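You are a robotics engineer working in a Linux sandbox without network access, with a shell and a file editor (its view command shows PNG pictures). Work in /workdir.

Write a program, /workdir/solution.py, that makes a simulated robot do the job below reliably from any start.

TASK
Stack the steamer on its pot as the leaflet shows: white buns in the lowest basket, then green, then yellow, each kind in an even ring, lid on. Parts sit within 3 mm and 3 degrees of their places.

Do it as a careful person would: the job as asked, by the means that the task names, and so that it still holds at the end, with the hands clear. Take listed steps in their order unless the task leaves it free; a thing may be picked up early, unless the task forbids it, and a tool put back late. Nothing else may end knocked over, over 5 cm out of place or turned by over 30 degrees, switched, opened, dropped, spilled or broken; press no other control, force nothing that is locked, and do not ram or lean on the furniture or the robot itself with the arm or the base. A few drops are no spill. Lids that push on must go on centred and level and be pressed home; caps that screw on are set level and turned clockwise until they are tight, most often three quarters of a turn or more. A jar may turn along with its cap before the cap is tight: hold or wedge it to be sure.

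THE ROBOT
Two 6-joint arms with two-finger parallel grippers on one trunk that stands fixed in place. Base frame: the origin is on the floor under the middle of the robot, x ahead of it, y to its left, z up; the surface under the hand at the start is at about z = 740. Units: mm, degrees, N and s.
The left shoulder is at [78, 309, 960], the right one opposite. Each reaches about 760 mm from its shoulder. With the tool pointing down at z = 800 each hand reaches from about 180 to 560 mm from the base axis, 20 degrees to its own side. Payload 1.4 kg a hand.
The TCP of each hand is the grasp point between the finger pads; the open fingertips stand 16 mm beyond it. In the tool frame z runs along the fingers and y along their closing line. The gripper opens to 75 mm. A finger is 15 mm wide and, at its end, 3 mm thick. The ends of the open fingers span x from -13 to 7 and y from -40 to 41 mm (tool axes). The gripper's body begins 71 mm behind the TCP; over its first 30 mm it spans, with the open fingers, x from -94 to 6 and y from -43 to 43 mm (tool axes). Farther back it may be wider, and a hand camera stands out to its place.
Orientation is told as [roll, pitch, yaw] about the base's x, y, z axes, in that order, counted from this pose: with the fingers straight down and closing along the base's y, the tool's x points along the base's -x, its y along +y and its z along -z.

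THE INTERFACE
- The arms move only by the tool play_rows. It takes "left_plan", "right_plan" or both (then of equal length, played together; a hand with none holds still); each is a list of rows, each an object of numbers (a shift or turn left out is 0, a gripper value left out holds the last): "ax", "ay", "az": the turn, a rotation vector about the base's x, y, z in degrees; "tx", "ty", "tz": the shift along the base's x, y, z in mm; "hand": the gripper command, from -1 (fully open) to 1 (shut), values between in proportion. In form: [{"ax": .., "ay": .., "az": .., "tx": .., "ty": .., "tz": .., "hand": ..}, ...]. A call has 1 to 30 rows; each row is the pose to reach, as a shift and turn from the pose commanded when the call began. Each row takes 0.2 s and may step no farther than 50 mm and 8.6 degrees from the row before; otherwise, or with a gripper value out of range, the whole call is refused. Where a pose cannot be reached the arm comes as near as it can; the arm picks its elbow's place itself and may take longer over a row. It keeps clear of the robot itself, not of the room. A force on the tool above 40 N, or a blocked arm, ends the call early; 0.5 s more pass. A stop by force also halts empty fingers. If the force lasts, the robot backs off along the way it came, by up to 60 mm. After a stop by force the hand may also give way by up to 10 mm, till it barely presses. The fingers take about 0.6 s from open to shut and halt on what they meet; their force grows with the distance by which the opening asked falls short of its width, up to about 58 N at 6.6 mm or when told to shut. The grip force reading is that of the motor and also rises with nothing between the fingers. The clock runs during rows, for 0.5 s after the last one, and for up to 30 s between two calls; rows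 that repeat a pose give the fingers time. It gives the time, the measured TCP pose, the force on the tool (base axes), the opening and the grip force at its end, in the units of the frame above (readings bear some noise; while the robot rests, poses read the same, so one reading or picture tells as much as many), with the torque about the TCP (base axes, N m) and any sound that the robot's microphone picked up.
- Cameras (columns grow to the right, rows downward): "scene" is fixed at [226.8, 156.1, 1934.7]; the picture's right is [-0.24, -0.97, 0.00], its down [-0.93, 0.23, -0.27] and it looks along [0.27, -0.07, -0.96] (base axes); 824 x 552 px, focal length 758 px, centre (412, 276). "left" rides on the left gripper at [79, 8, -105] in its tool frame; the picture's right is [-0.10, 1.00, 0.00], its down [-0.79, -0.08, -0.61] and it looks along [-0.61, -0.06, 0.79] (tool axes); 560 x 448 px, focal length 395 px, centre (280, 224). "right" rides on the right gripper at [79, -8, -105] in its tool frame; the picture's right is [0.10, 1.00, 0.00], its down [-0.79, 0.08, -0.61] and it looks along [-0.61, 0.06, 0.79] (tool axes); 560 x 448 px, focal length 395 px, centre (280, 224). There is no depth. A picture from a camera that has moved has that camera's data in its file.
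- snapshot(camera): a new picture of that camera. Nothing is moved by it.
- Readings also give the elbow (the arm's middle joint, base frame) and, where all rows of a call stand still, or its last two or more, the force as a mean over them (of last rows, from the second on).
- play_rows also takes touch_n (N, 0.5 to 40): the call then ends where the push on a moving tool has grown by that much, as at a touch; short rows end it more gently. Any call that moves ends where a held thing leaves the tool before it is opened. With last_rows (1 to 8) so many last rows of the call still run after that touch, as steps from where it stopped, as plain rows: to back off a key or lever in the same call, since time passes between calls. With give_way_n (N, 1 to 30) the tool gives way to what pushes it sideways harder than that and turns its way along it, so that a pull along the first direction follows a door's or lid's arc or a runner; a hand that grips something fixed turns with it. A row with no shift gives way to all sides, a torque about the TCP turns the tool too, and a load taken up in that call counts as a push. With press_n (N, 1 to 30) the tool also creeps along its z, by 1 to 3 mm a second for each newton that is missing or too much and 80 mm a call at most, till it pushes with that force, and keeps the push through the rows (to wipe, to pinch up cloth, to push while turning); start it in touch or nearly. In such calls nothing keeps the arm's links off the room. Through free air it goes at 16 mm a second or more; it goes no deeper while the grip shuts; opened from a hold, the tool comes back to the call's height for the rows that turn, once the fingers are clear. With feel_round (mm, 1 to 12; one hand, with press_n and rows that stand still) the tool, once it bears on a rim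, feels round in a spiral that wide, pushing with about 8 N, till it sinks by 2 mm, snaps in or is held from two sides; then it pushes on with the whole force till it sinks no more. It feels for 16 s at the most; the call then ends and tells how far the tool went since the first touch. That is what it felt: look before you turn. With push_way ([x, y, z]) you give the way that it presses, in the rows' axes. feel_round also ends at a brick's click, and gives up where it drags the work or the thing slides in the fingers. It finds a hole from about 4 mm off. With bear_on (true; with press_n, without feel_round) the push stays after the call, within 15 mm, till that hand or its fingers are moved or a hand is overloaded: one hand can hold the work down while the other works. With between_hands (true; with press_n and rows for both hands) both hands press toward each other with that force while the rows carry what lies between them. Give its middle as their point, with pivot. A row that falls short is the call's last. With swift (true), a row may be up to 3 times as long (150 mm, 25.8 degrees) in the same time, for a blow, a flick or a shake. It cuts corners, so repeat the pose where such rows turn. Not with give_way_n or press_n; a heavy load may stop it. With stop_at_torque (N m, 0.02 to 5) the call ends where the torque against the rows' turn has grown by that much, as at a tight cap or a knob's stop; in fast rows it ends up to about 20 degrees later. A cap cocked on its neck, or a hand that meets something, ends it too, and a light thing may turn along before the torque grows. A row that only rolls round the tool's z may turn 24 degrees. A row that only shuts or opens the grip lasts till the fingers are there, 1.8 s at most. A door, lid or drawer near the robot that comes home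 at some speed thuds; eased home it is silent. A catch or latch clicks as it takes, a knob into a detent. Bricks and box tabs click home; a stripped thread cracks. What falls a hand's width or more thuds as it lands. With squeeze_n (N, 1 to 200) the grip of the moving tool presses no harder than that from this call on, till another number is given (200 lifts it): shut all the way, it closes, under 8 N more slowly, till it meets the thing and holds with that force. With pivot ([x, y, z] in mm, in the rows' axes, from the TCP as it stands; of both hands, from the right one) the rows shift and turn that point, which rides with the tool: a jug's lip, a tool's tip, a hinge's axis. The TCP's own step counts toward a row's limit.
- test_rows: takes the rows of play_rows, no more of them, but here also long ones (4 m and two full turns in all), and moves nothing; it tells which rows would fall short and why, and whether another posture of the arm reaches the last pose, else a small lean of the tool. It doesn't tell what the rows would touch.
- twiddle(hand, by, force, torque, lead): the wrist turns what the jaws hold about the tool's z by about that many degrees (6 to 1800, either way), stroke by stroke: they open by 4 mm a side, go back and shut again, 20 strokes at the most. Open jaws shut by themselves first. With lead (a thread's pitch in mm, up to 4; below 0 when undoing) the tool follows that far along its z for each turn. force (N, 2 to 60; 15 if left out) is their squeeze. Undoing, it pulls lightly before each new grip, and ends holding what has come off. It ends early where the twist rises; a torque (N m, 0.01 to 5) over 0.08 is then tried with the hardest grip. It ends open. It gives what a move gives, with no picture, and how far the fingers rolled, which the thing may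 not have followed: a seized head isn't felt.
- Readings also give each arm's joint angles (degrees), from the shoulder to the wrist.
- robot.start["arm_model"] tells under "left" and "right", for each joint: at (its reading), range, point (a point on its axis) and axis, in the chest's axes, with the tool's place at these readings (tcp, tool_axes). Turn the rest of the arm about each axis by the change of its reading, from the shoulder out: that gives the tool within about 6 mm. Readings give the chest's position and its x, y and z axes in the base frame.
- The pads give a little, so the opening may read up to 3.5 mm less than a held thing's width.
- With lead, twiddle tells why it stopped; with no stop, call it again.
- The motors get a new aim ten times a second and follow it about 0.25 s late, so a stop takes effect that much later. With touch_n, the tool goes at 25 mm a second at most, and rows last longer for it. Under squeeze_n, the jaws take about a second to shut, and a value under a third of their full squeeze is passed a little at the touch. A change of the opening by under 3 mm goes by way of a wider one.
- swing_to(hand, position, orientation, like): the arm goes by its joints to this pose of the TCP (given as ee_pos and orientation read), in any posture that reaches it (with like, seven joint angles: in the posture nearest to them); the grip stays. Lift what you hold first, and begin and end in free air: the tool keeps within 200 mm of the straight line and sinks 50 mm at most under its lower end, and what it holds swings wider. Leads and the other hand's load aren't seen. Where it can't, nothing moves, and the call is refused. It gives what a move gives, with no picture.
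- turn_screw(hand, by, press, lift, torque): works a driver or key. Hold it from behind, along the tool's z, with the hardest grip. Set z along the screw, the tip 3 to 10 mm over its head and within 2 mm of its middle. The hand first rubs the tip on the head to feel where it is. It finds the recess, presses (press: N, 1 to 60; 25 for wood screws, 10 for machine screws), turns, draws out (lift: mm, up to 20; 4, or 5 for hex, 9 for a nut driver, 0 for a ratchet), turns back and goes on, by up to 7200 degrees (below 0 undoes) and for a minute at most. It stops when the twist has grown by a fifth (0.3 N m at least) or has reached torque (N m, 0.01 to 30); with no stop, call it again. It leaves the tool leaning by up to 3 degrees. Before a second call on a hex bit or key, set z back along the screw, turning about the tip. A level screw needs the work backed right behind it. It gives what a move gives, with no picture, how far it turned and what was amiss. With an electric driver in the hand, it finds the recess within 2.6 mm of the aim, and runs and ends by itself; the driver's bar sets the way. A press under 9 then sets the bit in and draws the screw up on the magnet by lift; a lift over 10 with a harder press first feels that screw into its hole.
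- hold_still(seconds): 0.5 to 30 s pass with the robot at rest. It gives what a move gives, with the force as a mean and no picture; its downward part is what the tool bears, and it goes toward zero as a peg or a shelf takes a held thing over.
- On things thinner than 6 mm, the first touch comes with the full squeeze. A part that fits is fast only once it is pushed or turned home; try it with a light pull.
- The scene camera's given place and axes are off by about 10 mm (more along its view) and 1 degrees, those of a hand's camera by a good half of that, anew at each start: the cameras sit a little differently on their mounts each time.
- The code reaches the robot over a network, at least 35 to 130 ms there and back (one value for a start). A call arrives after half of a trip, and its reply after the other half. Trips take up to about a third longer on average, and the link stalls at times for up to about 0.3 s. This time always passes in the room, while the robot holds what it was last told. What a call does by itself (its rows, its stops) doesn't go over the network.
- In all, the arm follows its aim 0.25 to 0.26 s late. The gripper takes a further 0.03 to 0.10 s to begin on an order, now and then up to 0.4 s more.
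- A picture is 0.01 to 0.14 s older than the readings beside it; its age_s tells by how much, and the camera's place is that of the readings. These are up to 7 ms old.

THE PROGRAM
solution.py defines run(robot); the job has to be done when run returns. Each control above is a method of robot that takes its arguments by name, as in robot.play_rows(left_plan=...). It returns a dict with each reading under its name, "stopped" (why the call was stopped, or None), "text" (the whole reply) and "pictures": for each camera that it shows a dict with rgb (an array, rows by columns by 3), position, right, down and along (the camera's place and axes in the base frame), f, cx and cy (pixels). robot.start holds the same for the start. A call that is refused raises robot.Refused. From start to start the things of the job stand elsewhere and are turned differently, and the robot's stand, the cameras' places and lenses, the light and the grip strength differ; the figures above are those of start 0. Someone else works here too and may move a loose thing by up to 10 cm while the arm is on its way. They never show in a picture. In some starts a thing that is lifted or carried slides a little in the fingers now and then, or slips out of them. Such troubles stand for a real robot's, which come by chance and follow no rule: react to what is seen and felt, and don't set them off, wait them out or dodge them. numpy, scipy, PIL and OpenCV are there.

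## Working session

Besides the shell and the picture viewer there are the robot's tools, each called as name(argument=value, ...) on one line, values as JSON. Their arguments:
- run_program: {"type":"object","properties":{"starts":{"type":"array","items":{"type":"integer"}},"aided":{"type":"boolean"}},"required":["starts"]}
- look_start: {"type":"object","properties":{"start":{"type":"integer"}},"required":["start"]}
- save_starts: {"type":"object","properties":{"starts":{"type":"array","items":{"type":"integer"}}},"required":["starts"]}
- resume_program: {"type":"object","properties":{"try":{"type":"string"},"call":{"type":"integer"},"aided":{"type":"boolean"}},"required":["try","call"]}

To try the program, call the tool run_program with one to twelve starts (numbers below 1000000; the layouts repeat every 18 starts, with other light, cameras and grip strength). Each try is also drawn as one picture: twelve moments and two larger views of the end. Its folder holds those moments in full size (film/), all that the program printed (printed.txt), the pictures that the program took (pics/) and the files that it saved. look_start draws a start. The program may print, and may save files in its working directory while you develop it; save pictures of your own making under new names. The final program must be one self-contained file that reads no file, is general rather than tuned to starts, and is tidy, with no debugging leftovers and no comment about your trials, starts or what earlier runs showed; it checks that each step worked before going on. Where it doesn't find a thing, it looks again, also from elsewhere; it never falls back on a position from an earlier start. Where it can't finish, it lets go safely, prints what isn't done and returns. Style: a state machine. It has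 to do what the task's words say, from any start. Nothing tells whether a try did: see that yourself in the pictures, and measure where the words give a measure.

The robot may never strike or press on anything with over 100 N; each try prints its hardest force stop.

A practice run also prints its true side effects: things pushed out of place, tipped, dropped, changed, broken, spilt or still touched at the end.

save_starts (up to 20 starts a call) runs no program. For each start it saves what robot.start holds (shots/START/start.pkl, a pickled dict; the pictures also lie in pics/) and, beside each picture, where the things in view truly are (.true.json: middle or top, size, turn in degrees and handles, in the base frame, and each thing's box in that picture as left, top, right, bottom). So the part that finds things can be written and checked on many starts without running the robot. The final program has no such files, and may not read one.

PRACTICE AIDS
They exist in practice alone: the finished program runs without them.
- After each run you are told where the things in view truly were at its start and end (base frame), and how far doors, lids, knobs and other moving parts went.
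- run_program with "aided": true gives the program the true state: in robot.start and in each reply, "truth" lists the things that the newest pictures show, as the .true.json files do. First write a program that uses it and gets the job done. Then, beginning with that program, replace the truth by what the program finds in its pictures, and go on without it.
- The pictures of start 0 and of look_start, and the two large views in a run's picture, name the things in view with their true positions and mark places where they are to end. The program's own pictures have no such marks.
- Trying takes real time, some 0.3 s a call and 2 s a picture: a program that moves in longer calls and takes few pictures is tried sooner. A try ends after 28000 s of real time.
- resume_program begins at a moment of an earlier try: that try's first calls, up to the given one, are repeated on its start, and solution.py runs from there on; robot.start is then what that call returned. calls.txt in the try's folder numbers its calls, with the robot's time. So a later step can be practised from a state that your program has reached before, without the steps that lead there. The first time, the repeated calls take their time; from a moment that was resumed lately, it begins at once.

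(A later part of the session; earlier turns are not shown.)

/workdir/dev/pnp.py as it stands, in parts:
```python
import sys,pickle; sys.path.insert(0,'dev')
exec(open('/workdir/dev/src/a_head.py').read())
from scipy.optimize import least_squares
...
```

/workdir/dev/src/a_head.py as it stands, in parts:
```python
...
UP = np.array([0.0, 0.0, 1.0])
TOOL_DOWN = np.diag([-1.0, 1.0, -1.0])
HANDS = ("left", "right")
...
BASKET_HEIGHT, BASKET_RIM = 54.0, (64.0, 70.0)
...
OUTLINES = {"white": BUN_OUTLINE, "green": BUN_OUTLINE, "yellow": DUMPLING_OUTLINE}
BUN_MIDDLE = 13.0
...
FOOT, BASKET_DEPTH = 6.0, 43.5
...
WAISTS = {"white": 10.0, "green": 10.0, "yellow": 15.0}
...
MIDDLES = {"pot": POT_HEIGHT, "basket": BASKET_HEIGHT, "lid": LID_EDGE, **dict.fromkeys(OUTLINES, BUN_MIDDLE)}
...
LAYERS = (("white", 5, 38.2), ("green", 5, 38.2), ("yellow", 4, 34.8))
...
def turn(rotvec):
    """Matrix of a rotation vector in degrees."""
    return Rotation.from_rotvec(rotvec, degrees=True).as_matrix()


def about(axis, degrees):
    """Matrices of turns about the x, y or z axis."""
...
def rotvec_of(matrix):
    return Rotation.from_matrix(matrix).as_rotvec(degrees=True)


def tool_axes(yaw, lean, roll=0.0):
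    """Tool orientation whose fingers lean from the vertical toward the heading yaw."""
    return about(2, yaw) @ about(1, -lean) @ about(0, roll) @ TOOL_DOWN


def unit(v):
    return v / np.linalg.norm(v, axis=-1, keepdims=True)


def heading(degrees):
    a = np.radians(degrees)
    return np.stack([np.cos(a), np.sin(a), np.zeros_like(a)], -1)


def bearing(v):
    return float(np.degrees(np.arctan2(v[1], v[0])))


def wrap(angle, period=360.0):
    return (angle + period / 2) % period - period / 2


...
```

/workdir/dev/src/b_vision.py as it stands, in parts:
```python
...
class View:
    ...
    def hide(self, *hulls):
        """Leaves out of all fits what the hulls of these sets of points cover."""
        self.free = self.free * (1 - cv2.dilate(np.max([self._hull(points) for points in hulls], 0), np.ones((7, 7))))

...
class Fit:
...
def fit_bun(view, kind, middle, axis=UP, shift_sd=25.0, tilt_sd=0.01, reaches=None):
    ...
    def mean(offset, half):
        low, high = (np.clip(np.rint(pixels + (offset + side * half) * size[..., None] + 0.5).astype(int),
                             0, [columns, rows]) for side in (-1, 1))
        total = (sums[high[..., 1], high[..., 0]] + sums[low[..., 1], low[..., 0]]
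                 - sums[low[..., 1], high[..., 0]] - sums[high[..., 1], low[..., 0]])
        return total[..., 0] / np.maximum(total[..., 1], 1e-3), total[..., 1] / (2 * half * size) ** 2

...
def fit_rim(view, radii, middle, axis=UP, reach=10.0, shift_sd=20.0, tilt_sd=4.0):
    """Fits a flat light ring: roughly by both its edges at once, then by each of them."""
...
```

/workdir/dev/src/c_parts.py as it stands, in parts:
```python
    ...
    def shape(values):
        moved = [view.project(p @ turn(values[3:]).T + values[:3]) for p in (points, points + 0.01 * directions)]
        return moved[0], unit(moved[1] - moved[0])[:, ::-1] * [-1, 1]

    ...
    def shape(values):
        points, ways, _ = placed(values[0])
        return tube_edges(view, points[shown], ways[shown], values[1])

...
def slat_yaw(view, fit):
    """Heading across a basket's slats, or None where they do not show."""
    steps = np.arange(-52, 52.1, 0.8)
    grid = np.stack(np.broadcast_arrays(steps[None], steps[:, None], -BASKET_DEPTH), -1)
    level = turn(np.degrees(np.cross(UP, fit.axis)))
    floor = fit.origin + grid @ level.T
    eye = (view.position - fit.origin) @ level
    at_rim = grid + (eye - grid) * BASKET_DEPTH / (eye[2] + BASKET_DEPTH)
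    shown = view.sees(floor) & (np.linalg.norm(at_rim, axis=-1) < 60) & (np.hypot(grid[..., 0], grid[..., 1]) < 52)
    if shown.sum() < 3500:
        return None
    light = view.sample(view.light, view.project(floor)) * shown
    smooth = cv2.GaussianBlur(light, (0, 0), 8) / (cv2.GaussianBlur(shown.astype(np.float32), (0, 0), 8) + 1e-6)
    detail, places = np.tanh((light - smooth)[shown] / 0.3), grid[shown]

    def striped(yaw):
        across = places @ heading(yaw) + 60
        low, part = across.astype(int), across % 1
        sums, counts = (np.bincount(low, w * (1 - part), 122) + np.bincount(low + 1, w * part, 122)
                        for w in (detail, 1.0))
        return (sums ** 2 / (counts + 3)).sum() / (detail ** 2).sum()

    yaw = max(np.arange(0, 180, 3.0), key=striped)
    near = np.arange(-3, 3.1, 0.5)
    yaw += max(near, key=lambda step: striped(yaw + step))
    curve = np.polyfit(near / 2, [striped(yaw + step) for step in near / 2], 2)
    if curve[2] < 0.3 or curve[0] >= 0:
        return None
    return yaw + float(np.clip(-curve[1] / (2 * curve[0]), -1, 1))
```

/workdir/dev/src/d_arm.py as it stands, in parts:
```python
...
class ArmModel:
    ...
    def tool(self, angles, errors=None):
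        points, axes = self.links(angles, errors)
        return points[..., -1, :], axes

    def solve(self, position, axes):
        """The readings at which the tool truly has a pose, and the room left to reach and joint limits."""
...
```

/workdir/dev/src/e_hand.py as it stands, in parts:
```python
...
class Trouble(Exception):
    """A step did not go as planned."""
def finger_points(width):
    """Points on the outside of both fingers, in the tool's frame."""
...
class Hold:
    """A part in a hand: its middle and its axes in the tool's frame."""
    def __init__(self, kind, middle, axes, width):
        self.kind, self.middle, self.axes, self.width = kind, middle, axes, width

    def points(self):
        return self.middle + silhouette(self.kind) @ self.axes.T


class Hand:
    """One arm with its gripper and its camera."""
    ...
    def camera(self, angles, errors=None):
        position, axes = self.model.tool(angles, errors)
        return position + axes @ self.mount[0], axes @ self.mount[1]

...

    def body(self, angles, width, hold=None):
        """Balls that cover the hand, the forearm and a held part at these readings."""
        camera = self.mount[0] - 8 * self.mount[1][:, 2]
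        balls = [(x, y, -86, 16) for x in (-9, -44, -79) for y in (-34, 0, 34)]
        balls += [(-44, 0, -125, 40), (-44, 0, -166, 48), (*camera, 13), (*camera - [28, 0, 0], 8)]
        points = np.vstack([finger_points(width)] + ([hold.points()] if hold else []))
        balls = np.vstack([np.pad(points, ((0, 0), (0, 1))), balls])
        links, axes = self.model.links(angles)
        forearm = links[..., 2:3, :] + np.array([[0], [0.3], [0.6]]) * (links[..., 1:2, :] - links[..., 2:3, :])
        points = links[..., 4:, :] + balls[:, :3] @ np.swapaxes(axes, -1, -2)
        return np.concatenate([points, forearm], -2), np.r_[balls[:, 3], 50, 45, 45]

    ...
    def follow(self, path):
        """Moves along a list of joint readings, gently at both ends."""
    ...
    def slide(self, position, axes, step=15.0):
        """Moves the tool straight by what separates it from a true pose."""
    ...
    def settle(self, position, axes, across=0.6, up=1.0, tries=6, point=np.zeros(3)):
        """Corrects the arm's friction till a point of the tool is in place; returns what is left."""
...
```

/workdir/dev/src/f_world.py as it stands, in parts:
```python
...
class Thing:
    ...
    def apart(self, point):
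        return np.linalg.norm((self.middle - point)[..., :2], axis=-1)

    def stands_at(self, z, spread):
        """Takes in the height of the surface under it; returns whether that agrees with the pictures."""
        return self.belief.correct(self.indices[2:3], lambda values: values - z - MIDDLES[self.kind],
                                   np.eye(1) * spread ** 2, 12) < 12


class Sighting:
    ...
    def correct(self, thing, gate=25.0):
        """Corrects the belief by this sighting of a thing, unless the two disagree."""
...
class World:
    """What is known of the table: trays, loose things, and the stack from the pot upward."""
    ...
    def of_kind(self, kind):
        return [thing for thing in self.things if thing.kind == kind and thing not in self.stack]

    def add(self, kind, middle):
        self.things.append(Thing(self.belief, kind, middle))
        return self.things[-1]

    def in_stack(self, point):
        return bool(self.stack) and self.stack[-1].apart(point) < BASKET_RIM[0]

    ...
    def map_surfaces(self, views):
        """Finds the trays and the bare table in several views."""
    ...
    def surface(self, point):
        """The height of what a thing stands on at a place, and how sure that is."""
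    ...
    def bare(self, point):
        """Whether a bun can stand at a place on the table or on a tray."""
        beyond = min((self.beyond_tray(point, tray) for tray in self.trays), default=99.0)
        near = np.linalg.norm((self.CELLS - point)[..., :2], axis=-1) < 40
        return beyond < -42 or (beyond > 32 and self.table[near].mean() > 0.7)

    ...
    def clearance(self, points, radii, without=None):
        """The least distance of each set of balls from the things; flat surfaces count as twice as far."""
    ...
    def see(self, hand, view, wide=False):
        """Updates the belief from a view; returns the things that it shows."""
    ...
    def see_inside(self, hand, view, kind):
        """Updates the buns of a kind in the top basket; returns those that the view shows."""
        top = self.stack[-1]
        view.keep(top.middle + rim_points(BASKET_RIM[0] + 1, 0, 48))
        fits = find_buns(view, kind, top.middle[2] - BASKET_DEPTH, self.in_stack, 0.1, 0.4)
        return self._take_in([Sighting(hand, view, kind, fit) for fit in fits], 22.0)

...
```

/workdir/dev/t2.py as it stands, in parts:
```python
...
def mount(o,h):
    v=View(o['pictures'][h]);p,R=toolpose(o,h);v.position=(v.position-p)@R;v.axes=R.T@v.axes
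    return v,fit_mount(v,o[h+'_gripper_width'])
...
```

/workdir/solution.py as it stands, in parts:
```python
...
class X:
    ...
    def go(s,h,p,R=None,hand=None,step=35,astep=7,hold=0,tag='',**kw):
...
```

```bash
cd /workdir; cat > dev/src/g_plan.py <<'E'


# ---------------------------------------------------------------- planning

YAWS = np.arange(0, 360, 6.0)[:, None]
OPEN_TO_TAKE = {"white": 50.0, "green": 50.0, "yellow": 48.0, "basket": 22.0, "lid": 30.0}
OPEN_TO_LEAVE = {"white": 40.0, "green": 40.0, "yellow": 40.0, "basket": 22.0, "lid": 30.0}
SQUEEZE = {"white": 10, "green": 10, "yellow": 10, "basket": 40, "lid": 40}


def grips(kind):
    """Ways to hold an upright part, by tool heading and variant: TCP from its middle, tool axes, awkwardness."""
    if kind == "basket":
        lean, side = (grid.ravel() for grid in np.meshgrid(np.arange(10, 36, 5.0), [1, -1]))
        axes = tool_axes(YAWS, lean)
        depth = 22.0
        pad_middle = depth * (np.tan(np.radians(39.5 - lean)) - np.tan(np.radians(lean))) / 2
        offsets = (np.mean(BASKET_RIM) * side[:, None] * axes[..., 1] - depth * UP - axes @ [-1, 0, 16]
                   - pad_middle[:, None] * heading(YAWS))
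        return offsets, axes, 0.06 * abs(lean - 20)
    rolls = [0.0] if kind == "yellow" else [0.0, -7, 7]
    lean, roll = (grid.ravel() for grid in np.meshgrid(np.r_[-10:46:5, 48:59:2.5], rolls))
    axes = tool_axes(YAWS, lean, roll)
    offsets = (WAISTS[kind] - BUN_MIDDLE) * UP - axes @ [0, 0, 10.5]
    lowest = (axes[..., 2, :] @ finger_points(OPEN_TO_TAKE[kind]).T).min(-1) + offsets[..., 2] + BUN_MIDDLE
    offsets[..., 2] += np.maximum(2.8 - lowest, 0)
    return offsets, axes, 0.02 * abs(lean - 10) + 0.15 * abs(roll)


def rate(world, hand, positions, axes, width, rise, without):
    """Merit and clearance of tool poses that are reached from straight above."""
    angles, ease = hand.model.solve(positions, axes)
    ease = np.minimum(ease, hand.model.solve(positions + rise * UP, axes)[1])
    clear = np.full(ease.shape, -99.0)
    reached = ease > 1
    if reached.any():
        clear[reached] = world.clearance(*hand.body(angles[reached], width), without)
    merit = -6 * np.exp(-clear / 2.5) - 3 * np.exp(-np.maximum(ease, 0) / 8) - 0.004 * abs(angles[..., 5])
    return merit, clear


def rise_at(world, kind, point):
    """How far above its place a part is brought before it is lowered."""
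    if kind not in OUTLINES:
        return 26.0
    return BASKET_DEPTH + 10 if world.in_stack(point) else 40.0


def opening_at(world, kind, point):
    return OPEN_TO_LEAVE[kind] + 2 if kind in OUTLINES and world.in_stack(point) else OPEN_TO_TAKE[kind]


def plan_grip(world, hand, thing, middle, goal, goal_yaw, least):
    """The best grip on a thing at middle from which it can be set down at goal: (TCP from middle, axes) or None."""
    kind = thing.kind
    offsets, axes, awkward = grips(kind)
    tilt = tilt_to(thing.axis)
    taking, clear = rate(world, hand, middle + offsets @ tilt.T, tilt @ axes, opening_at(world, kind, middle),
                         rise_at(world, kind, middle), thing)
    taking[clear < least] = -np.inf
    if np.isinf(taking).all():
        return None
    leaving = []
    for spin in [0] if goal_yaw is None else goal_yaw - thing.yaw + np.array([0, 180]):
        spun = about(2, spin)
        merit, clear = rate(world, hand, goal + offsets @ spun.T + UP, spun @ axes, OPEN_TO_LEAVE[kind],
                            rise_at(world, kind, goal), thing)
        leaving.append(np.where(clear < least, -np.inf, merit))
    total = taking + (leaving[0].max(0) if goal_yaw is None else np.maximum(*leaving)) - awkward
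    best = np.unravel_index(np.argmax(total), total.shape)
    return None if np.isinf(total[best]) else (tilt @ offsets[best], tilt @ axes[best])


def plan_set_down(world, hand, goal, goal_yaw):
    """The best heading at which to set the held part down at goal, or None."""
    hold = hand.hold
    yaws = np.arange(0, 360, 3.0) if goal_yaw is None else goal_yaw + np.array([0, 180.0])
    axes = about(2, yaws) @ hold.axes.T
    merit, clear = rate(world, hand, goal + UP - axes @ hold.middle, axes, OPEN_TO_LEAVE[hold.kind],
                        rise_at(world, hold.kind, goal), None)
    merit -= 0.002 * np.linalg.norm(rotvec_of(axes @ hand.pose[1].T), axis=1)
    best = np.argmax(merit)
    dbg('  set-down yaw', yaws[best], 'clear', clear[best].round(1), 'tool', tool_text(axes[best]))  #DBG
    return yaws[best] if clear[best] > -2 else None


def viewpoint(world, hand, point, distance, slant=0.0):
    """Readings at which a point shows clear of the fingers, from about that distance and slant, or None."""
    yaw, lean, roll, away = (grid.ravel() for grid in np.meshgrid(
        np.arange(0, 360, 10.0), np.arange(-15, 41, 7.0), [0, -12, 12.0], distance * np.array([0.8, 1, 1.2])))
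    axes = tool_axes(yaw, lean, roll)
    sight = axes @ hand.mount[1] @ unit(np.array([0, -0.29, 1]))
    angles, ease = hand.model.solve(point - away[:, None] * sight - axes @ hand.mount[0], axes)
    merit = (-abs(np.degrees(np.arccos(-sight[:, 2])) - slant) / 10 - 4 * abs(away / distance - 1)
             - abs(angles - hand.angles).sum(1) / 150)
    order = np.flatnonzero(ease > 5)[np.argsort(-merit[ease > 5])][:300]
    if len(order):
        order = order[world.clearance(*hand.body(angles[order], 75.0, hand.hold)) > 20]
    return angles[order[0]] if len(order) else None


def column(hand, angles, top, pull):
    """Readings that raise the tool to a height, drawing it toward the shoulder where the reach runs out."""
    position, axes = hand.model.tool(angles)
    heights = np.linspace(position[2], top, int((top - position[2]) / 25) + 2)[1:]
    inward = unit((hand.kinematics.base - position) * [1, 1, 0])
    stops = position * [1, 1, 0] + heights[:, None, None] * UP + np.arange(0, 300, 8.0)[:, None] * inward
    options, ease = hand.model.solve(stops, axes)
    first = np.argmax(ease > 0.5, axis=1)
    raised = [angles, *options[np.arange(len(heights)), first]]
    drawn = min(first[-1] + pull // 8, ease.shape[1] - 1)
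    return raised + [options[-1, drawn]] if (ease > 0.5).any(1).all() and ease[-1, drawn] > 0.5 else None


def route(world, hand, goal):
    """A path of readings up, across and down that keeps clear of the things."""
    start = hand.angles
    lowest = max(hand.model.tool(angles)[0][2] for angles in (start, goal))
    best, best_score = None, -np.inf
    for rise, pull in [(rise, pull) for rise in (0, 25, 55, 90, 130, 180, 240) for pull in (0, 100)]:
        up, down = (column(hand, angles, lowest + rise, pull) for angles in (start, goal))
        if up is None or down is None:
            continue
        stops = np.array(up + down[::-1])
        path = np.vstack([np.linspace(a, b, int(abs(b - a).max() / 1.5) + 2)[:-1]
                          for a, b in zip(stops, stops[1:])] + [goal])
        clear = world.clearance(*hand.body(path, hand.width, hand.hold))
        gone = np.r_[0, np.cumsum(np.linalg.norm(np.diff(hand.model.tool(path)[0], axis=0), axis=1))]
        wanted = np.minimum(22, np.minimum(clear[0] + 0.25 * gone, clear[-1] + 0.25 * (gone[-1] - gone)) - 2)
        score = (clear - wanted).min()
        if score > best_score:
            best, best_score = path, score
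        if score >= 0:
            break
    if best_score < 0: dbg('  route score', best_score)  #DBG
    return best if best_score > -14 else None
E
cat > dev/src/h_job.py <<'E'


# ---------------------------------------------------------------- the job

PARKING = {"left": (22.0, 280.0, 1000.0, 5.0), "right": (-22.0, 280.0, 1000.0, 5.0)}
SURVEY = ((-22, 210, 1000, -3), (-22, 370, 990, 22), (24, 300, 1000, 10), (24, 380, 990, 27), (36, 220, 1000, -3))
BUN_TOLERANCE, YAW_TOLERANCE = 1.7, 1.3


class Goal:
    """Where a part is to go: a place that follows the stack, or a fixed one on the table."""

    def __init__(self, kind, offset, base=None, yaw=None):
        self.kind, self.offset, self.base, self.turned = kind, np.array(offset, float), base, yaw

    @property
    def middle(self):
        return self.offset if self.base is None else self.base.middle + about(2, self.base.yaw) @ self.offset

    @property
    def yaw(self):
        return None if self.turned is None else self.base.yaw + self.turned


class Job:
    """The state machine. Each state is a method that returns the next one."""

    def __init__(self, robot):
        self.world = World()
        self.hands = {name: Hand(robot, name, self.world.belief) for name in HANDS}
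        self.hand = self.hands["left"]
        self.thing = self.goal = self.grip = None
        self.setbacks = 0
        self.pot_in_top = np.zeros(3)

    def run(self):
        state = self.survey
        while state:
            dbg('STATE', state.__name__)  #DBG
            try:
                state = state()
            except Trouble as trouble:
                dbg('TROUBLE', trouble)  #DBG
                state = self.recover

    # -- moving and looking

    def use(self, name):
        """Makes a hand the working one, with the other out of its way."""
        if self.hand.name != name:
            self.park()
            self.hand = self.hands[name]

    def posture(self, swing, radius, z, lean):
        position = self.hand.kinematics.base * [1, 1, 0] + radius * heading(swing) + z * UP
        return self.hand.kinematics.angles(position, tool_axes(swing, lean))[0]

    def park(self):
        self.travel(self.posture(*PARKING[self.hand.name]))

    def travel(self, angles):
        path = None if angles is None else route(self.world, self.hand, angles)
        if path is None:
            raise Trouble("no clear way for the arm")
        if not self.hand.follow(path):
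            raise Trouble("the arm was stopped on its way")

    def travel_to(self, position, axes):
        self.travel(self.hand.model.solve(position, axes)[0])

    def look(self, wide=False, inside=False):
        """Takes a picture with the working hand; returns the things that it shows."""
        hand, world = self.hand, self.world
        view = hand.view()
        dbg_view(self, view)  #DBG
        if hand.hold:
            hand.see_hold(view)
        seen = world.see(hand, view, wide)
        if inside and len(world.stack) > 1 and world.stack[-1] in seen:
            seen += world.see_inside(hand, view, LAYERS[len(world.stack) - 2][0])
        dbg_seen(self, view, seen)  #DBG
        return seen

    def lower(self, position, axes, stages, **tolerances):
        """Comes down in stages, correcting the way at each, and settles."""
        for height in stages:
            self.hand.slide(position + height * UP, axes)
        return self.hand.settle(position, axes, **tolerances)

    # -- what is to be done next

    def slots(self):
        """The places of the top basket's buns, the nearest to the arm first."""
        top = self.world.stack[-1]
        kind, count, radius = LAYERS[len(self.world.stack) - 2]
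        far = round(-(top.yaw + self.pot_in_top[2]) / 180) * 180 + self.pot_in_top[2]
        goals = [Goal(kind, radius * heading(far + 360 * k / count) + np.r_[self.pot_in_top[:2] / 2, 0]
                      + (BUN_MIDDLE - BASKET_DEPTH) * UP, top) for k in range(count)]
        return sorted(goals, key=lambda goal: np.linalg.norm(goal.middle - self.hands["left"].kinematics.base))

    def next_goal(self):
        """The first place that is not filled yet and the things that may fill it."""
        world = self.world
        if len(world.stack) > 1:
            slots = self.slots()
            buns = world.of_kind(slots[0].kind)
            astray = [bun for bun in buns if all(bun.apart(slot.middle) > BUN_TOLERANCE for slot in slots)]
            inside = [bun for bun in astray if world.in_stack(bun.middle)]
            empty = [slot for slot in slots if all(bun.apart(slot.middle) > BUN_TOLERANCE for bun in buns)]
            if inside and empty:
                return min(empty, key=lambda slot: inside[0].apart(slot.middle)), inside[:1]
            if empty:
                return empty[0], astray
        kind = "basket" if len(world.stack) <= len(LAYERS) else "lid"
        offset = np.r_[np.clip(self.pot_in_top[:2], -0.3, 0.3), MIDDLES[kind] - FOOT]
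        goal = Goal(kind, offset, world.stack[-1], self.pot_in_top[2])
        return goal, [thing for thing in world.of_kind(kind) if world.in_stack(thing.middle)] or world.of_kind(kind)

    def relay(self, thing, goal, least):
        """A hand, a grip and a free place on the table from where the left hand can take the thing on."""
        world, left = self.world, self.hands["left"]
        spots = world.CELLS[::4, ::4].reshape(-1, 3)
        reach = np.linalg.norm((spots - left.kinematics.base)[:, :2], axis=1)
        room = np.min([other.apart(spots) - (17 if other.kind in OUTLINES else 90)
                       for other in world.things if other is not thing], axis=0)
        cost = abs(reach - 430) / 50 + thing.apart(spots) / 300 - np.minimum(room, 80) / 20
        tried = []
        for spot in spots[np.argsort(cost)][:400]:
            if len(tried) < 14 and world.bare(spot) and all(np.linalg.norm(spot - other) > 30 for other in tried):
                tried.append(spot)
                middle = np.r_[spot[:2], world.surface(spot)[0] + BUN_MIDDLE]
                for hand in sorted(self.hands.values(), key=lambda hand: thing.apart(hand.kinematics.base)):
                    grip = plan_grip(world, hand, thing, thing.middle, middle, None, least)
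                    if grip and plan_grip(world, left, thing, middle, goal.middle, None, least):
                        return hand.name, grip, Goal(thing.kind, middle)
        return None

    # -- states

    def survey(self):
        """Looks over the table with both hands."""
        world, views = self.world, []
        for name in reversed(HANDS):
            self.hand = self.hands[name]
            self.park()
        for name, side in zip(HANDS, (-1, 1)):
            self.use(name)
            for swing, *rest in SURVEY if name == "left" else SURVEY[::-1]:
                self.travel(self.posture(side * swing, *rest))
                view = self.hand.view(calibrating=True)
                dbg_view(self, view)  #DBG
                seen = world.see(self.hand, view, wide=True)
                dbg_seen(self, view, seen)  #DBG
                views.append((self.hand, self.hand.angles, view))
        for hand, angles, view in views:
            view.position, view.axes = hand.camera(angles)
        world.map_surfaces([view for _, _, view in views])
        for thing in world.things:
            if thing.kind != "pot":
                thing.stands_at(*world.surface(thing.middle))
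        dbg_world(self)  #DBG
        return self.measure_pot

    def measure_pot(self):
        """Takes the pot's place and the line of its handles from near by."""
        self.use("left")
        pot = self.world.of_kind("pot")[0]
        for slant in (28, 36, 20, 44):
            self.travel(viewpoint(self.world, self.hand, pot.middle - 45 * heading(wrap(pot.yaw, 180)), 240, slant))
            if pot in self.look() and pot.yaw_spread < 100 and slant != 28:
                break
        self.world.stack = [pot]
        dbg_hook(self)  #DBG
        return self.choose

    def choose(self):
        """Picks the next part, the hand and the grip."""
        world, left = self.world, self.hands["left"]
        goal, things = self.next_goal()
        if goal.kind == "lid": return None  #DBG
        things.sort(key=lambda thing: thing.apart(left.kinematics.base), reverse=goal.kind in OUTLINES)
        for least in (2.5, 1.0, -0.5):
            for thing in things:
                grip = plan_grip(world, left, thing, thing.middle, goal.middle, goal.yaw, least)
                if grip:
                    return self._chosen(thing, "left", grip, goal)
            for thing in things[::-1] if goal.kind in OUTLINES else []:
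                relay = None if world.in_stack(thing.middle) else self.relay(thing, goal, least)
                if relay:
                    return self._chosen(thing, *relay)
        return self.search

    def _chosen(self, thing, name, grip, goal):
        self.use(name)
        self.thing, self.grip, self.goal = thing, grip, goal
        dbg('CHOSEN', name, thing.kind, thing.middle.round(1), 'tool', tool_text(grip[1]), 'goal', goal.middle.round(1), goal.yaw)  #DBG
        return self.take

    def take(self):
        """Looks at the chosen part from just above it, grips it and lifts it."""
        hand, world, thing, (offset, axes) = self.hand, self.world, self.thing, self.grip
        kind, planned = thing.kind, thing.middle
        rise = rise_at(world, kind, planned) + (0 if kind in OUTLINES else 20)
        hand.grip(opening_at(world, kind, planned))
        self.travel_to(planned + offset + rise * UP, axes)
        if thing not in self.look(inside=world.in_stack(planned)):
            return self.inspect
        if thing.apart(planned) > 6:
            return self.choose
        self.lower(thing.middle + offset, axes, (rise / 2, 8), across=1.0)
        dbg_pose(self, 'before grip')  #DBG
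        hand.grip(0, squeeze_n=SQUEEZE[kind])
        hand.take_hold(thing)
        dbg_pose(self, 'gripped')  #DBG
        world.things.remove(thing)
        position, axes = hand.pose
        hand.slide(position + rise_at(world, kind, planned) * UP, axes)
        if not hand.holds():
            raise Trouble("the part is not in the hand")
        if kind not in OUTLINES:
            self.look()
        return self.set_down

    def inspect(self):
        """Looks from farther off for a part that was not where it should be."""
        thing = self.thing
        self.hand.grip(75)
        self.travel(viewpoint(self.world, self.hand, thing.middle, 260, 25))
        if thing not in self.look(wide=thing.kind not in OUTLINES, inside=self.world.in_stack(thing.middle)):
            self.world.things.remove(thing)
        self.setbacks += 1
        return self.choose if self.setbacks < 6 else None

    def set_down(self):
        """Brings the held part over its place, looks, lowers it and lets go."""
        hand, world, goal = self.hand, self.world, self.goal
        hold, rise = hand.hold, rise_at(world, goal.kind, goal.middle)
        yaw = plan_set_down(world, hand, goal.middle, goal.yaw)
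        if yaw is None:
            raise Trouble("the part cannot be set down as it is held")

        def pose(height):
            axes = about(2, yaw if goal.yaw is None else yaw + wrap(goal.yaw - yaw, 180)) @ hold.axes.T
            return goal.middle + height * UP - axes @ hold.middle, axes

        self.travel_to(*pose(rise))
        if not hand.holds():
            raise Trouble("the part slipped out")
        self.look()
        if goal.kind in OUTLINES:
            error = self.lower(*pose(1.2), (rise / 2, 8), point=hold.middle, across=0.5, up=0.8)
        else:
            self.lower(*pose(FOOT + 3), (), point=hold.middle, across=0.4, up=1.5)
            dbg_pose(self, 'above seat')  #DBG
            error = self.lower(*pose(0), (3,), point=hold.middle, tries=2)
        dbg_pose(self, 'before release', error.round(1))  #DBG
        position, axes = hand.pose
        hand.grip(OPEN_TO_LEAVE[goal.kind])
        dbg_pose(self, 'released')  #DBG
        hand.hold = None
        self.thing = world.add(goal.kind, position + axes @ hold.middle)
        self.thing.suppose(position + axes @ hold.middle, bearing(axes @ hold.axes[:, 0]))
        hand.slide(position + 12 * UP, axes, 6)
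        hand.slide(position + rise * UP, axes)
        return self.choose if goal.base is None else self.check

    def check(self):
        """Looks from above at what was just put on the stack."""
        hand, world, thing, goal = self.hand, self.world, self.thing, self.goal
        hand.grip(75)
        top = world.stack[-1] if goal.kind in OUTLINES else thing
        self.travel(viewpoint(world, hand, top.middle - 10 * UP, 215, 20))
        if goal.kind in OUTLINES:
            seen = self.look(inside=True)
            dbg('CHECK', goal.kind, thing in seen, (thing.middle - goal.middle).round(1), [(t.middle - min((s.middle for s in self.slots()), key=t.apart)).round(1).tolist() for t in seen if t.kind == goal.kind and world.in_stack(t.middle)])  #DBG
            if thing not in seen:
                return self.inspect
            return self.choose
        world.stack.append(thing)
        seen = self.look()
        world.stack.pop()
        turned = wrap(thing.yaw - goal.yaw, 180)
        dbg('CHECK', goal.kind, thing in seen, (thing.middle - goal.middle).round(1), turned, thing.axis.round(3))  #DBG
        if thing in seen and thing.axis[2] == 1 and abs(thing.middle[2] - goal.middle[2]) < 2 and abs(turned) < YAW_TOLERANCE:
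            below = world.stack[-1]
            pot = below.middle + about(2, below.yaw) @ np.r_[self.pot_in_top[:2], 0]
            self.pot_in_top = np.r_[((pot - thing.middle) @ about(2, thing.yaw))[:2], -turned]
            world.things = [other for other in world.things if other.kind not in OUTLINES or not world.in_stack(other.middle)]
            world.stack.append(thing)
        else:
            self.setbacks += 1
        return self.choose if self.setbacks < 6 else None

    def search(self):
        return None

    def recover(self):
        self.hand.hold = None
        self.hand.grip(60)
        return None


def run(robot):
    robot = dbg_robot(robot)  #DBG
    Job(robot).run()
E
python3 - <<'E'
s=open('/workdir/dev/src/a_head.py').read()
s=s.replace('def unit(v):','''def tilt_to(axis):
    """The least turn that takes the vertical to an axis."""
    across = np.cross(UP, axis)
    return turn(np.degrees(np.arctan2(np.linalg.norm(across), axis[2])) * unit(across + 1e-12))


def unit(v):''')
open('/workdir/dev/src/a_head.py','w').write(s)
s=open('/workdir/dev/src/c_parts.py').read()
s=s.replace("turn(np.degrees(np.cross(UP, fit.axis)))","tilt_to(fit.axis)")
open('/workdir/dev/src/c_parts.py','w').write(s)
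s=open('/workdir/dev/src/f_world.py').read()
s=s.replace('''    def stands_at(''','''    def suppose(self, middle, yaw):
        """Takes in where a hand has just left it."""
        self.belief.correct(self.indices, lambda values: values - np.r_[middle, yaw], np.diag([4, 4, 3, 6.0]) ** 2)

    def stands_at(''')
open('/workdir/dev/src/f_world.py','w').write(s)
s=open('/workdir/dev/src/e_hand.py').read()
s=s.replace('''        self.kind, self.middle, self.axes, self.width = kind, middle, axes, width
''','''        self.kind, self.middle, self.axes, self.width = kind, middle, axes, width
        self.cov = axes @ np.diag([2.0, 2.0, 0.7]) ** 2 @ axes.T
''')
s=s.replace('''    def body(self''','''    def take_hold(self, thing):
        """Notes how a thing lies in the fingers that have just shut on it."""
        position, axes = self.pose
        middle = (thing.middle - position) @ axes
        if thing.kind in OUTLINES:
            middle[1] = 0
        self.hold = Hold(thing.kind, middle, axes.T @ tilt_to(thing.axis) @ about(2, thing.yaw), self.width)

    def holds(self):
        return self.width > (20 if self.hold.kind in OUTLINES else 1.5)

    def see_hold(self, view):
        """Measures the held part in a view and masks it out; returns whether it showed."""
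        hold, (position, axes) = self.hold, self.pose
        middle, upward = position + axes @ hold.middle, axes @ hold.axes[:, 2]
        if hold.kind in OUTLINES:
            fit = fit_bun(view, hold.kind, middle, upward, 4.0)
        else:
            fit = fit_rim(view, BASKET_RIM, middle, upward, 22.0)
        shown = fit.support > 0.5 and fit.seen > 0.25
        dbg('  hold', hold.kind, hold.middle.round(1), 'fit', ((fit.origin - position) @ axes).round(1), 'tilt', rotvec_of(tilt_to(fit.axis) @ tilt_to(upward).T).round(1), round(fit.support, 2), round(fit.seen, 2), self.width)  #DBG
        if shown and hold.kind in OUTLINES:
            sight = fit.origin - view.position
            noise = np.linalg.inv(fit.information[:3, :3] + 1e-3 * np.eye(3)) + np.outer(sight, sight) * 0.01 ** 2
            noise = axes.T @ noise @ axes + 0.04 * np.eye(3)
            change = (fit.origin - middle) @ axes
            if change @ np.linalg.solve(hold.cov + noise, change) > 12:
                hold.cov = hold.cov + np.diag([25.0, 1.0, 25.0])
            gain = hold.cov @ np.linalg.inv(hold.cov + noise)
            hold.middle, hold.cov = hold.middle + gain @ change, hold.cov - gain @ hold.cov + 0.1 * np.eye(3)
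        elif shown:
            level = tilt_to(fit.axis).T
            yaw = slat_yaw(view, fit)
            before = bearing(level @ axes @ hold.axes[:, 0])
            swung = wrap(bearing(level @ (fit.origin - position)) - bearing(level @ (middle - position)))
            dbg('  hold yaw', before, 'swung', swung, 'slats', None if yaw is None else wrap(yaw - before, 180))  #DBG
            yaw = before + (swung if yaw is None else wrap(yaw - before, 180))
            hold.middle, hold.axes = (fit.origin - position) @ axes, axes.T @ level.T @ about(2, yaw)
        view.hide(position + hold.points() @ axes.T)
        return shown

    def body(self''')
open('/workdir/dev/src/e_hand.py','w').write(s)
E
cat > dev/src/z_dev.py <<'E'


# ---- development only
import pickle as _pickle, time as _time
_LOG = open('debug.txt', 'w'); _CALLS = [0, 0.0, None]; _N = [0]
_NM = {'white': 'pork bun', 'green': 'spinach bun', 'yellow': 'open dumpling', 'pot': 'steamer pot', 'basket': 'bamboo basket', 'lid': 'bamboo lid'}
def dbg(*a):
    print('[%d %.0f %.0f]' % (_CALLS[0], _CALLS[1], _time.process_time()), *a, file=_LOG, flush=True)
def tool_text(axes):
    z, y, x = Rotation.from_matrix(axes @ TOOL_DOWN).as_euler('ZYX', degrees=True)
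    return '(%.0f %.0f %.0f)' % (z, -y, x)
class _Robot:
    def __init__(s, r): s.r = r; s.start = r.start; s.Refused = r.Refused; s.f = open('calls.pkl', 'wb'); _pickle.dump(('start', {}, _plain(r.start)), s.f)
    def __getattr__(s, n):
        def call(**k):
            o = getattr(s.r, n)(**k); _CALLS[0] += 1; _CALLS[1] = o.get('t', _CALLS[1]); _CALLS[2] = o.get('truth', _CALLS[2])
            if 't' in o: _CALLS[3:] = [o]
            _pickle.dump((n, k, _plain(o)), s.f); s.f.flush(); return o
        return call
def _plain(o):
    o = dict(o)
    if 'pictures' in o: o['pictures'] = {c: {k: v for k, v in p.items() if k != 'rgb'} for c, p in o['pictures'].items()}
    return o
def dbg_robot(r): return _Robot(r)
_VIEWS = open('views.pkl', 'wb')
def dbg_view(job, view):
    h = job.hand; _N[0] += 1
    _pickle.dump(dict(call=_CALLS[0], hand=h.name, f=view.f, position=view.position, axes=view.axes, grey=view.grey, width=h.width, angles=h.angles, pose=h.pose, mount=h.mount,
        hold=h.hold and dict(h.hold.__dict__), things=[(t.kind, t.middle, t.yaw, t.axis, t in job.world.stack) for t in job.world.things], truth=_CALLS[2]), _VIEWS); _VIEWS.flush()
    job._before = h.pose
def dbg_seen(job, view, seen):
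    p, R = job.hand.pose
    dbg(' look', job.hand.name, p.round(0), tool_text(R), 'jump', (p - job._before[0]).round(1), rotvec_of(R @ job._before[1].T).round(1), ''.join(t.kind[0] for t in seen))
    if _CALLS[2]:
        E = []
        for t in seen:
            c = [np.r_[x['centre'][:2], x['foot_top_z'][0] + MIDDLES[t.kind], x['yaw']] for x in _CALLS[2] if x['name'] == _NM[t.kind]]
            if c:
                c = min(c, key=lambda c: np.linalg.norm(c[:3] - t.middle))
                if np.linalg.norm(c[:3] - t.middle) < 40 and (t.kind not in OUTLINES or job.world.in_stack(t.middle)): E.append((t.kind[0], c.tolist(), (t.middle - c[:3]).round(1).tolist()) + ((round(float(wrap(t.yaw - c[3] - 90, 180)), 1),) if t.kind not in OUTLINES else ()))
        if E: dbg('   truth', *E)
def dbg_pose(job, tag, *more):
    h = job.hand; p, R = h.pose; o = _CALLS[3]
    dbg('  ' + tag, p.round(1), tool_text(R), 'w', h.width, o[h.name + '_gripper_force'], 'F', o[h.name + '_wrist_force'], 'lag', (h.commanded[0] - h.read[0]).round(1), *more, *([('held', (p + R @ h.hold.middle).round(1).tolist())] if h.hold else []))
def dbg_world(job):
    for t in job.world.things: dbg('  thing', t.kind, t.middle.round(1), round(t.yaw, 1))
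    dbg('  trays', [(c.round(0).tolist(), round(bearing(m[:, 0]))) for c, m in job.world.trays])
    for h in job.hands.values(): dbg('  errors', h.name, job.world.belief.mean[h.model.indices].round(1).tolist(), h.mount[0].round(1), h.mount_support)
    _pickle.dump(dict(mean=job.world.belief.mean, cov=job.world.belief.cov, things=[(t.kind, t.indices) for t in job.world.things], trays=job.world.trays, table=job.world.table, mounts={n: h.mount for n, h in job.hands.items()}), open('world.pkl', 'wb'))
def dbg_hook(job): pass
E
cat > dev/build.py <<'E'
import sys,glob,os
os.chdir('/workdir')
final='final' in sys.argv
src=''.join(open(f).read() for f in sorted(glob.glob('dev/src/[a-y]_*.py')))
if final: src=''.join(l for l in src.splitlines(True) if '#DBG' not in l)
else:
    src+=open('dev/src/z_dev.py').read()
    for a in sys.argv[1:]: src+='\n'+open(a).read()
open('solution.py','w').write(src);compile(src,'solution.py','exec');print(len(src.splitlines()),'lines')
E
cat > dev/x_lid.py <<'E'
def dbg_hook(job):
    B=[t.middle for t in job.world.of_kind('basket')]
    if len(B)!=3: return
    k=np.argmin([sum(np.linalg.norm(a-b) for b in B) for a in B]);c=sum(B)-2*B[k]-25*UP
    for d,sl in ((220,22),(180,45),(170,68),(300,40)):
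        a=viewpoint(job.world,job.hand,c,d,sl)
        if a is not None: job.travel(a);dbg('LIDVIEW');job.look()
    for yaw,lean,back in ((90,5,90),(-60,25,90),(100,25,60)):
        R=tool_axes(yaw,lean,15 if yaw<0 else -15);a,e=job.hand.model.solve(c+30*UP+back*R@unit(np.array([.4,0,-1])),R)
        if e>3: job.travel(a);dbg('LIDVIEW');job.look()
E
python3 dev/build.py dev/x_lid.py
```

```text
1724 lines
```

run_program(starts=[11], aided=true)

```text
start 11: the program ran to its end; ended at 56 s after 32 calls; force stops 0; side effects: none; picture: runs/007_start11/film.png
truly, at the start (base frame, mm): steamer pot middle [463.0, 190.0, 777.0], turned -90.0 degrees; bamboo basket middle [357.0, 385.0, 771.0], turned -90.0 degrees; pork bun middle [427.0, -151.0, 758.0], turned -14.0 degrees; pork bun middle [308.0, 133.0, 754.0], turned 103.0 degrees; pork bun middle [464.0, -262.0, 754.0], turned 2.0 degrees; pork bun middle [596.0, -8.0, 754.0], turned -20.0 degrees; pork bun middle [487.0, -38.0, 758.0], turned -2.0 degrees; bamboo basket middle [357.0, 551.0, 771.0], turned -65.0 degrees; spinach bun middle [286.0, 223.0, 754.0], turned -112.0 degrees; spinach bun middle [507.0, -92.0, 758.0], turned 88.0 degrees; spinach bun middle [365.0, -100.0, 758.0], turned -8.0 degrees; spinach bun middle [484.0, -179.0, 758.0], turned -111.0 degrees; spinach bun middle [546.0, 56.0, 758.0], turned -33.0 degrees; bamboo basket middle [523.0, 385.0, 771.0], turned -40.0 degrees; open dumpling middle [596.0, -178.0, 755.0], turned -107.0 degrees; open dumpling middle [454.0, 13.0, 759.0], turned 2.0 degrees
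truly, at the end (base frame, mm): steamer pot middle [463.0, 190.0, 777.0], turned -90.0 degrees; bamboo basket middle [357.0, 385.0, 771.0], turned -90.0 degrees; pork bun middle [427.0, -151.0, 758.0], turned -14.0 degrees; pork bun middle [308.0, 133.0, 754.0], turned 103.0 degrees; pork bun middle [464.0, -262.0, 754.0], turned 2.0 degrees; pork bun middle [596.0, -8.0, 754.0], turned -20.0 degrees; pork bun middle [487.0, -38.0, 758.0], turned -2.0 degrees; bamboo basket middle [357.0, 551.0, 771.0], turned -65.0 degrees; spinach bun middle [286.0, 223.0, 754.0], turned -112.0 degrees; spinach bun middle [507.0, -92.0, 758.0], turned 88.0 degrees; spinach bun middle [365.0, -100.0, 758.0], turned -8.0 degrees; spinach bun middle [484.0, -179.0, 758.0], turned -111.0 degrees; spinach bun middle [546.0, 56.0, 758.0], turned -33.0 degrees; bamboo basket middle [523.0, 385.0, 771.0], turned -40.0 degrees; open dumpling middle [596.0, -178.0, 755.0], turned -107.0 degrees; open dumpling middle [454.0, 13.0, 759.0], turned 2.0 degrees
```

```bash
cd /workdir; ls; ls runs; ls runs/007_start11; cat runs/007_start11/debug.txt | tail -60; wc -l dev/src/*
```

```text
dev
pics
runs
shots
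solution.py
start0
002_start6
003_start0
004_start8
005_start0
006_start0
006_start11
006_start4
007_start11
calls.pkl
calls.txt
debug.txt
film
film.png
pics
printed.txt
solution.py
views.pkl
world.pkl
[0 0 2] STATE survey
[4 7 3]  look left [ 258.  382. 1015.] (22 -1 -1) jump [ 2.5  3.4 15.5] [-0.  -2.4  0. ] pg
[6 10 4]  look left [ 404.  438. 1011.] (25 23 -2) jump [ 0.4 -2.4  2.1] [-0.9 -0.7  2.3] p
[8 14 5]  look left [ 332.  177. 1012.] (-22 11 -1) jump [-0.4 -0.9 -5. ] [ 0.6  0.2 -0.2] gggwwwwy
[10 17 6]  look left [ 404.  143. 1001.] (-23 27 -1) jump [ 0.8 -2.1 -1.6] [ 0.3 -0.2 -1. ] yggwgy
[12 21 7]  look left [ 239.  169. 1007.] (-35 -3 0) jump [ 2.  -2.4 -0.4] [ 0.1 -0.5 -1. ] gwgyggw
[15 28 9]  look right [ 235. -167.  997.] (34 -0 1) jump [-6.1  5.9 -2.7] [ 2.9 -1.7 -1.9] gywwwggyy
[17 32 10]  look right [ 406. -145.  993.] (23 28 1) jump [ 4.8 -1.   2.4] [-0.8 -0.4  0.2] pyggwwy
[17 32 10]    truth ('p', [463.0, 190.0, 815.0, -90.0], [12.8, -4.2, 0.0], 0.0)
[19 34 11]  look right [ 332. -178.  999.] (22 11 1) jump [-1.5 -2.2  0.1] [-0.1  0.2 -0. ] pwgyggwgww
[19 34 11]    truth ('p', [463.0, 190.0, 815.0, -90.0], [12.3, -7.5, 0.1], 0.0)
[21 39 13]  look right [ 395. -437.  995.] (-24 24 2) jump [0. 0. 0.] [0. 0. 0.] 
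[23 42 14]  look right [ 251. -377. 1000.] (-24 -1 2) jump [-0.1 -2.8  0.4] [ 0.1 -0.  -0.2] wwyyg
[23 42 15]   thing pot [362.5 388.6 814.8] 0.0
[23 42 15]   thing green [295.5 223.8 753.2] 0.0
[23 42 15]   thing pot [530.6 386.2 814.8] 0.0
[23 42 15]   thing green [556.8  49.8 756.5] 0.0
[23 42 15]   thing green [ 368.8 -103.1  757.4] 0.0
[23 42 15]   thing green [ 486.7 -184.4  757. ] 0.0
[23 42 15]   thing white [ 429.9 -155.5  757.2] 0.0
[23 42 15]   thing white [ 464.  -267.1  753. ] 0.0
[23 42 15]   thing white [604.6 -15.3 753.1] 0.0
[23 42 15]   thing white [ 611.4 -533.6  753.1] 0.0
[23 42 15]   thing yellow [461.8   8.1 756.9] 0.0
[23 42 15]   thing white [493.4 -43.8 757.4] 0.0
[23 42 15]   thing green [512.2 -97.9 757. ] 0.0
[23 42 15]   thing yellow [ 599.4 -186.6  752.7] 0.0
[23 42 15]   thing white [316.5 131.7 753.1] 0.0
[23 42 15]   thing yellow [ 307.6 -139.7  756.9] 0.0
[23 42 15]   thing yellow [ 285.7 -258.2  753. ] 0.0
[23 42 15]   thing pot [475.  184.1 815.1] 0.0
[23 42 15]   trays [([429.0, -75.0, 746.0], -1), ([439.0, 449.0, 746.0], -1)]
[23 42 15]   errors left [-0.4, 0.9, -1.2, -1.2, 0.1, -1.8, -0.0, 0.0, -0.0, -0.1, 0.0, -0.0, 0.1, 0.1, 0.2, 0.7, 1.3, -1.2, -0.4, 4.1, 9.3, 1.5, 0.3, -0.4] [  77.6    7.5 -109.9] 0.9375
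[23 42 15]   errors right [-1.9, -1.4, -1.8, 0.5, -2.0, -0.1, -0.0, 0.0, 0.0, -0.0, -0.0, -0.0, 0.1, 0.1, 0.3, 0.7, -0.6, -0.8, -5.2, 4.2, -12.0, -0.1, 0.1, 0.0] [  82.7  -11.2 -104.8] 0.96875
[23 42 15] STATE measure_pot
[26 48 16]    surprise pot [474.  184.9 815.2] [-7.   8.6 13.1] 88 [-0.011 -0.003  1.   ]
[26 48 16]  look left [292. 384. 931.] (20 6 -0) jump [-4.   0.7  1.8] [-0.1  0.3  0.2] ppp
[26 48 16]    truth ('p', [463.0, 190.0, 815.0, -90.0], [3.5, 3.9, 13.5], 0.0)
[28 51 17]  look left [281. 380. 923.] (20 13 -0) jump [-0.1 -0.3 -0.5] [-0.   0.1 -0. ] p
[28 51 17]    truth ('p', [463.0, 190.0, 815.0, -90.0], [2.6, 3.8, 14.1], 0.0)
[30 53 17]  look left [306. 388. 929.] (20 -1 0) jump [-0.4  0.2  1.1] [-0.  -0.1  0.1] pp
[32 56 18]  look left [262. 388. 914.] (30 20 -12) jump [-0.2  0.1 -0. ] [0. 0. 0.] pp
[32 56 18]    truth ('p', [463.0, 190.0, 815.0, -90.0], [1.4, 4.2, 14.9], 0.0)
[32 56 18] STATE choose
[32 56 18] STATE search
  100 dev/src/a_head.py
  324 dev/src/b_vision.py
  143 dev/src/c_parts.py
  161 dev/src/d_arm.py
  208 dev/src/e_hand.py
  286 dev/src/f_world.py
  136 dev/src/g_plan.py
  305 dev/src/h_job.py
   50 dev/src/z_dev.py
 1713 total
```

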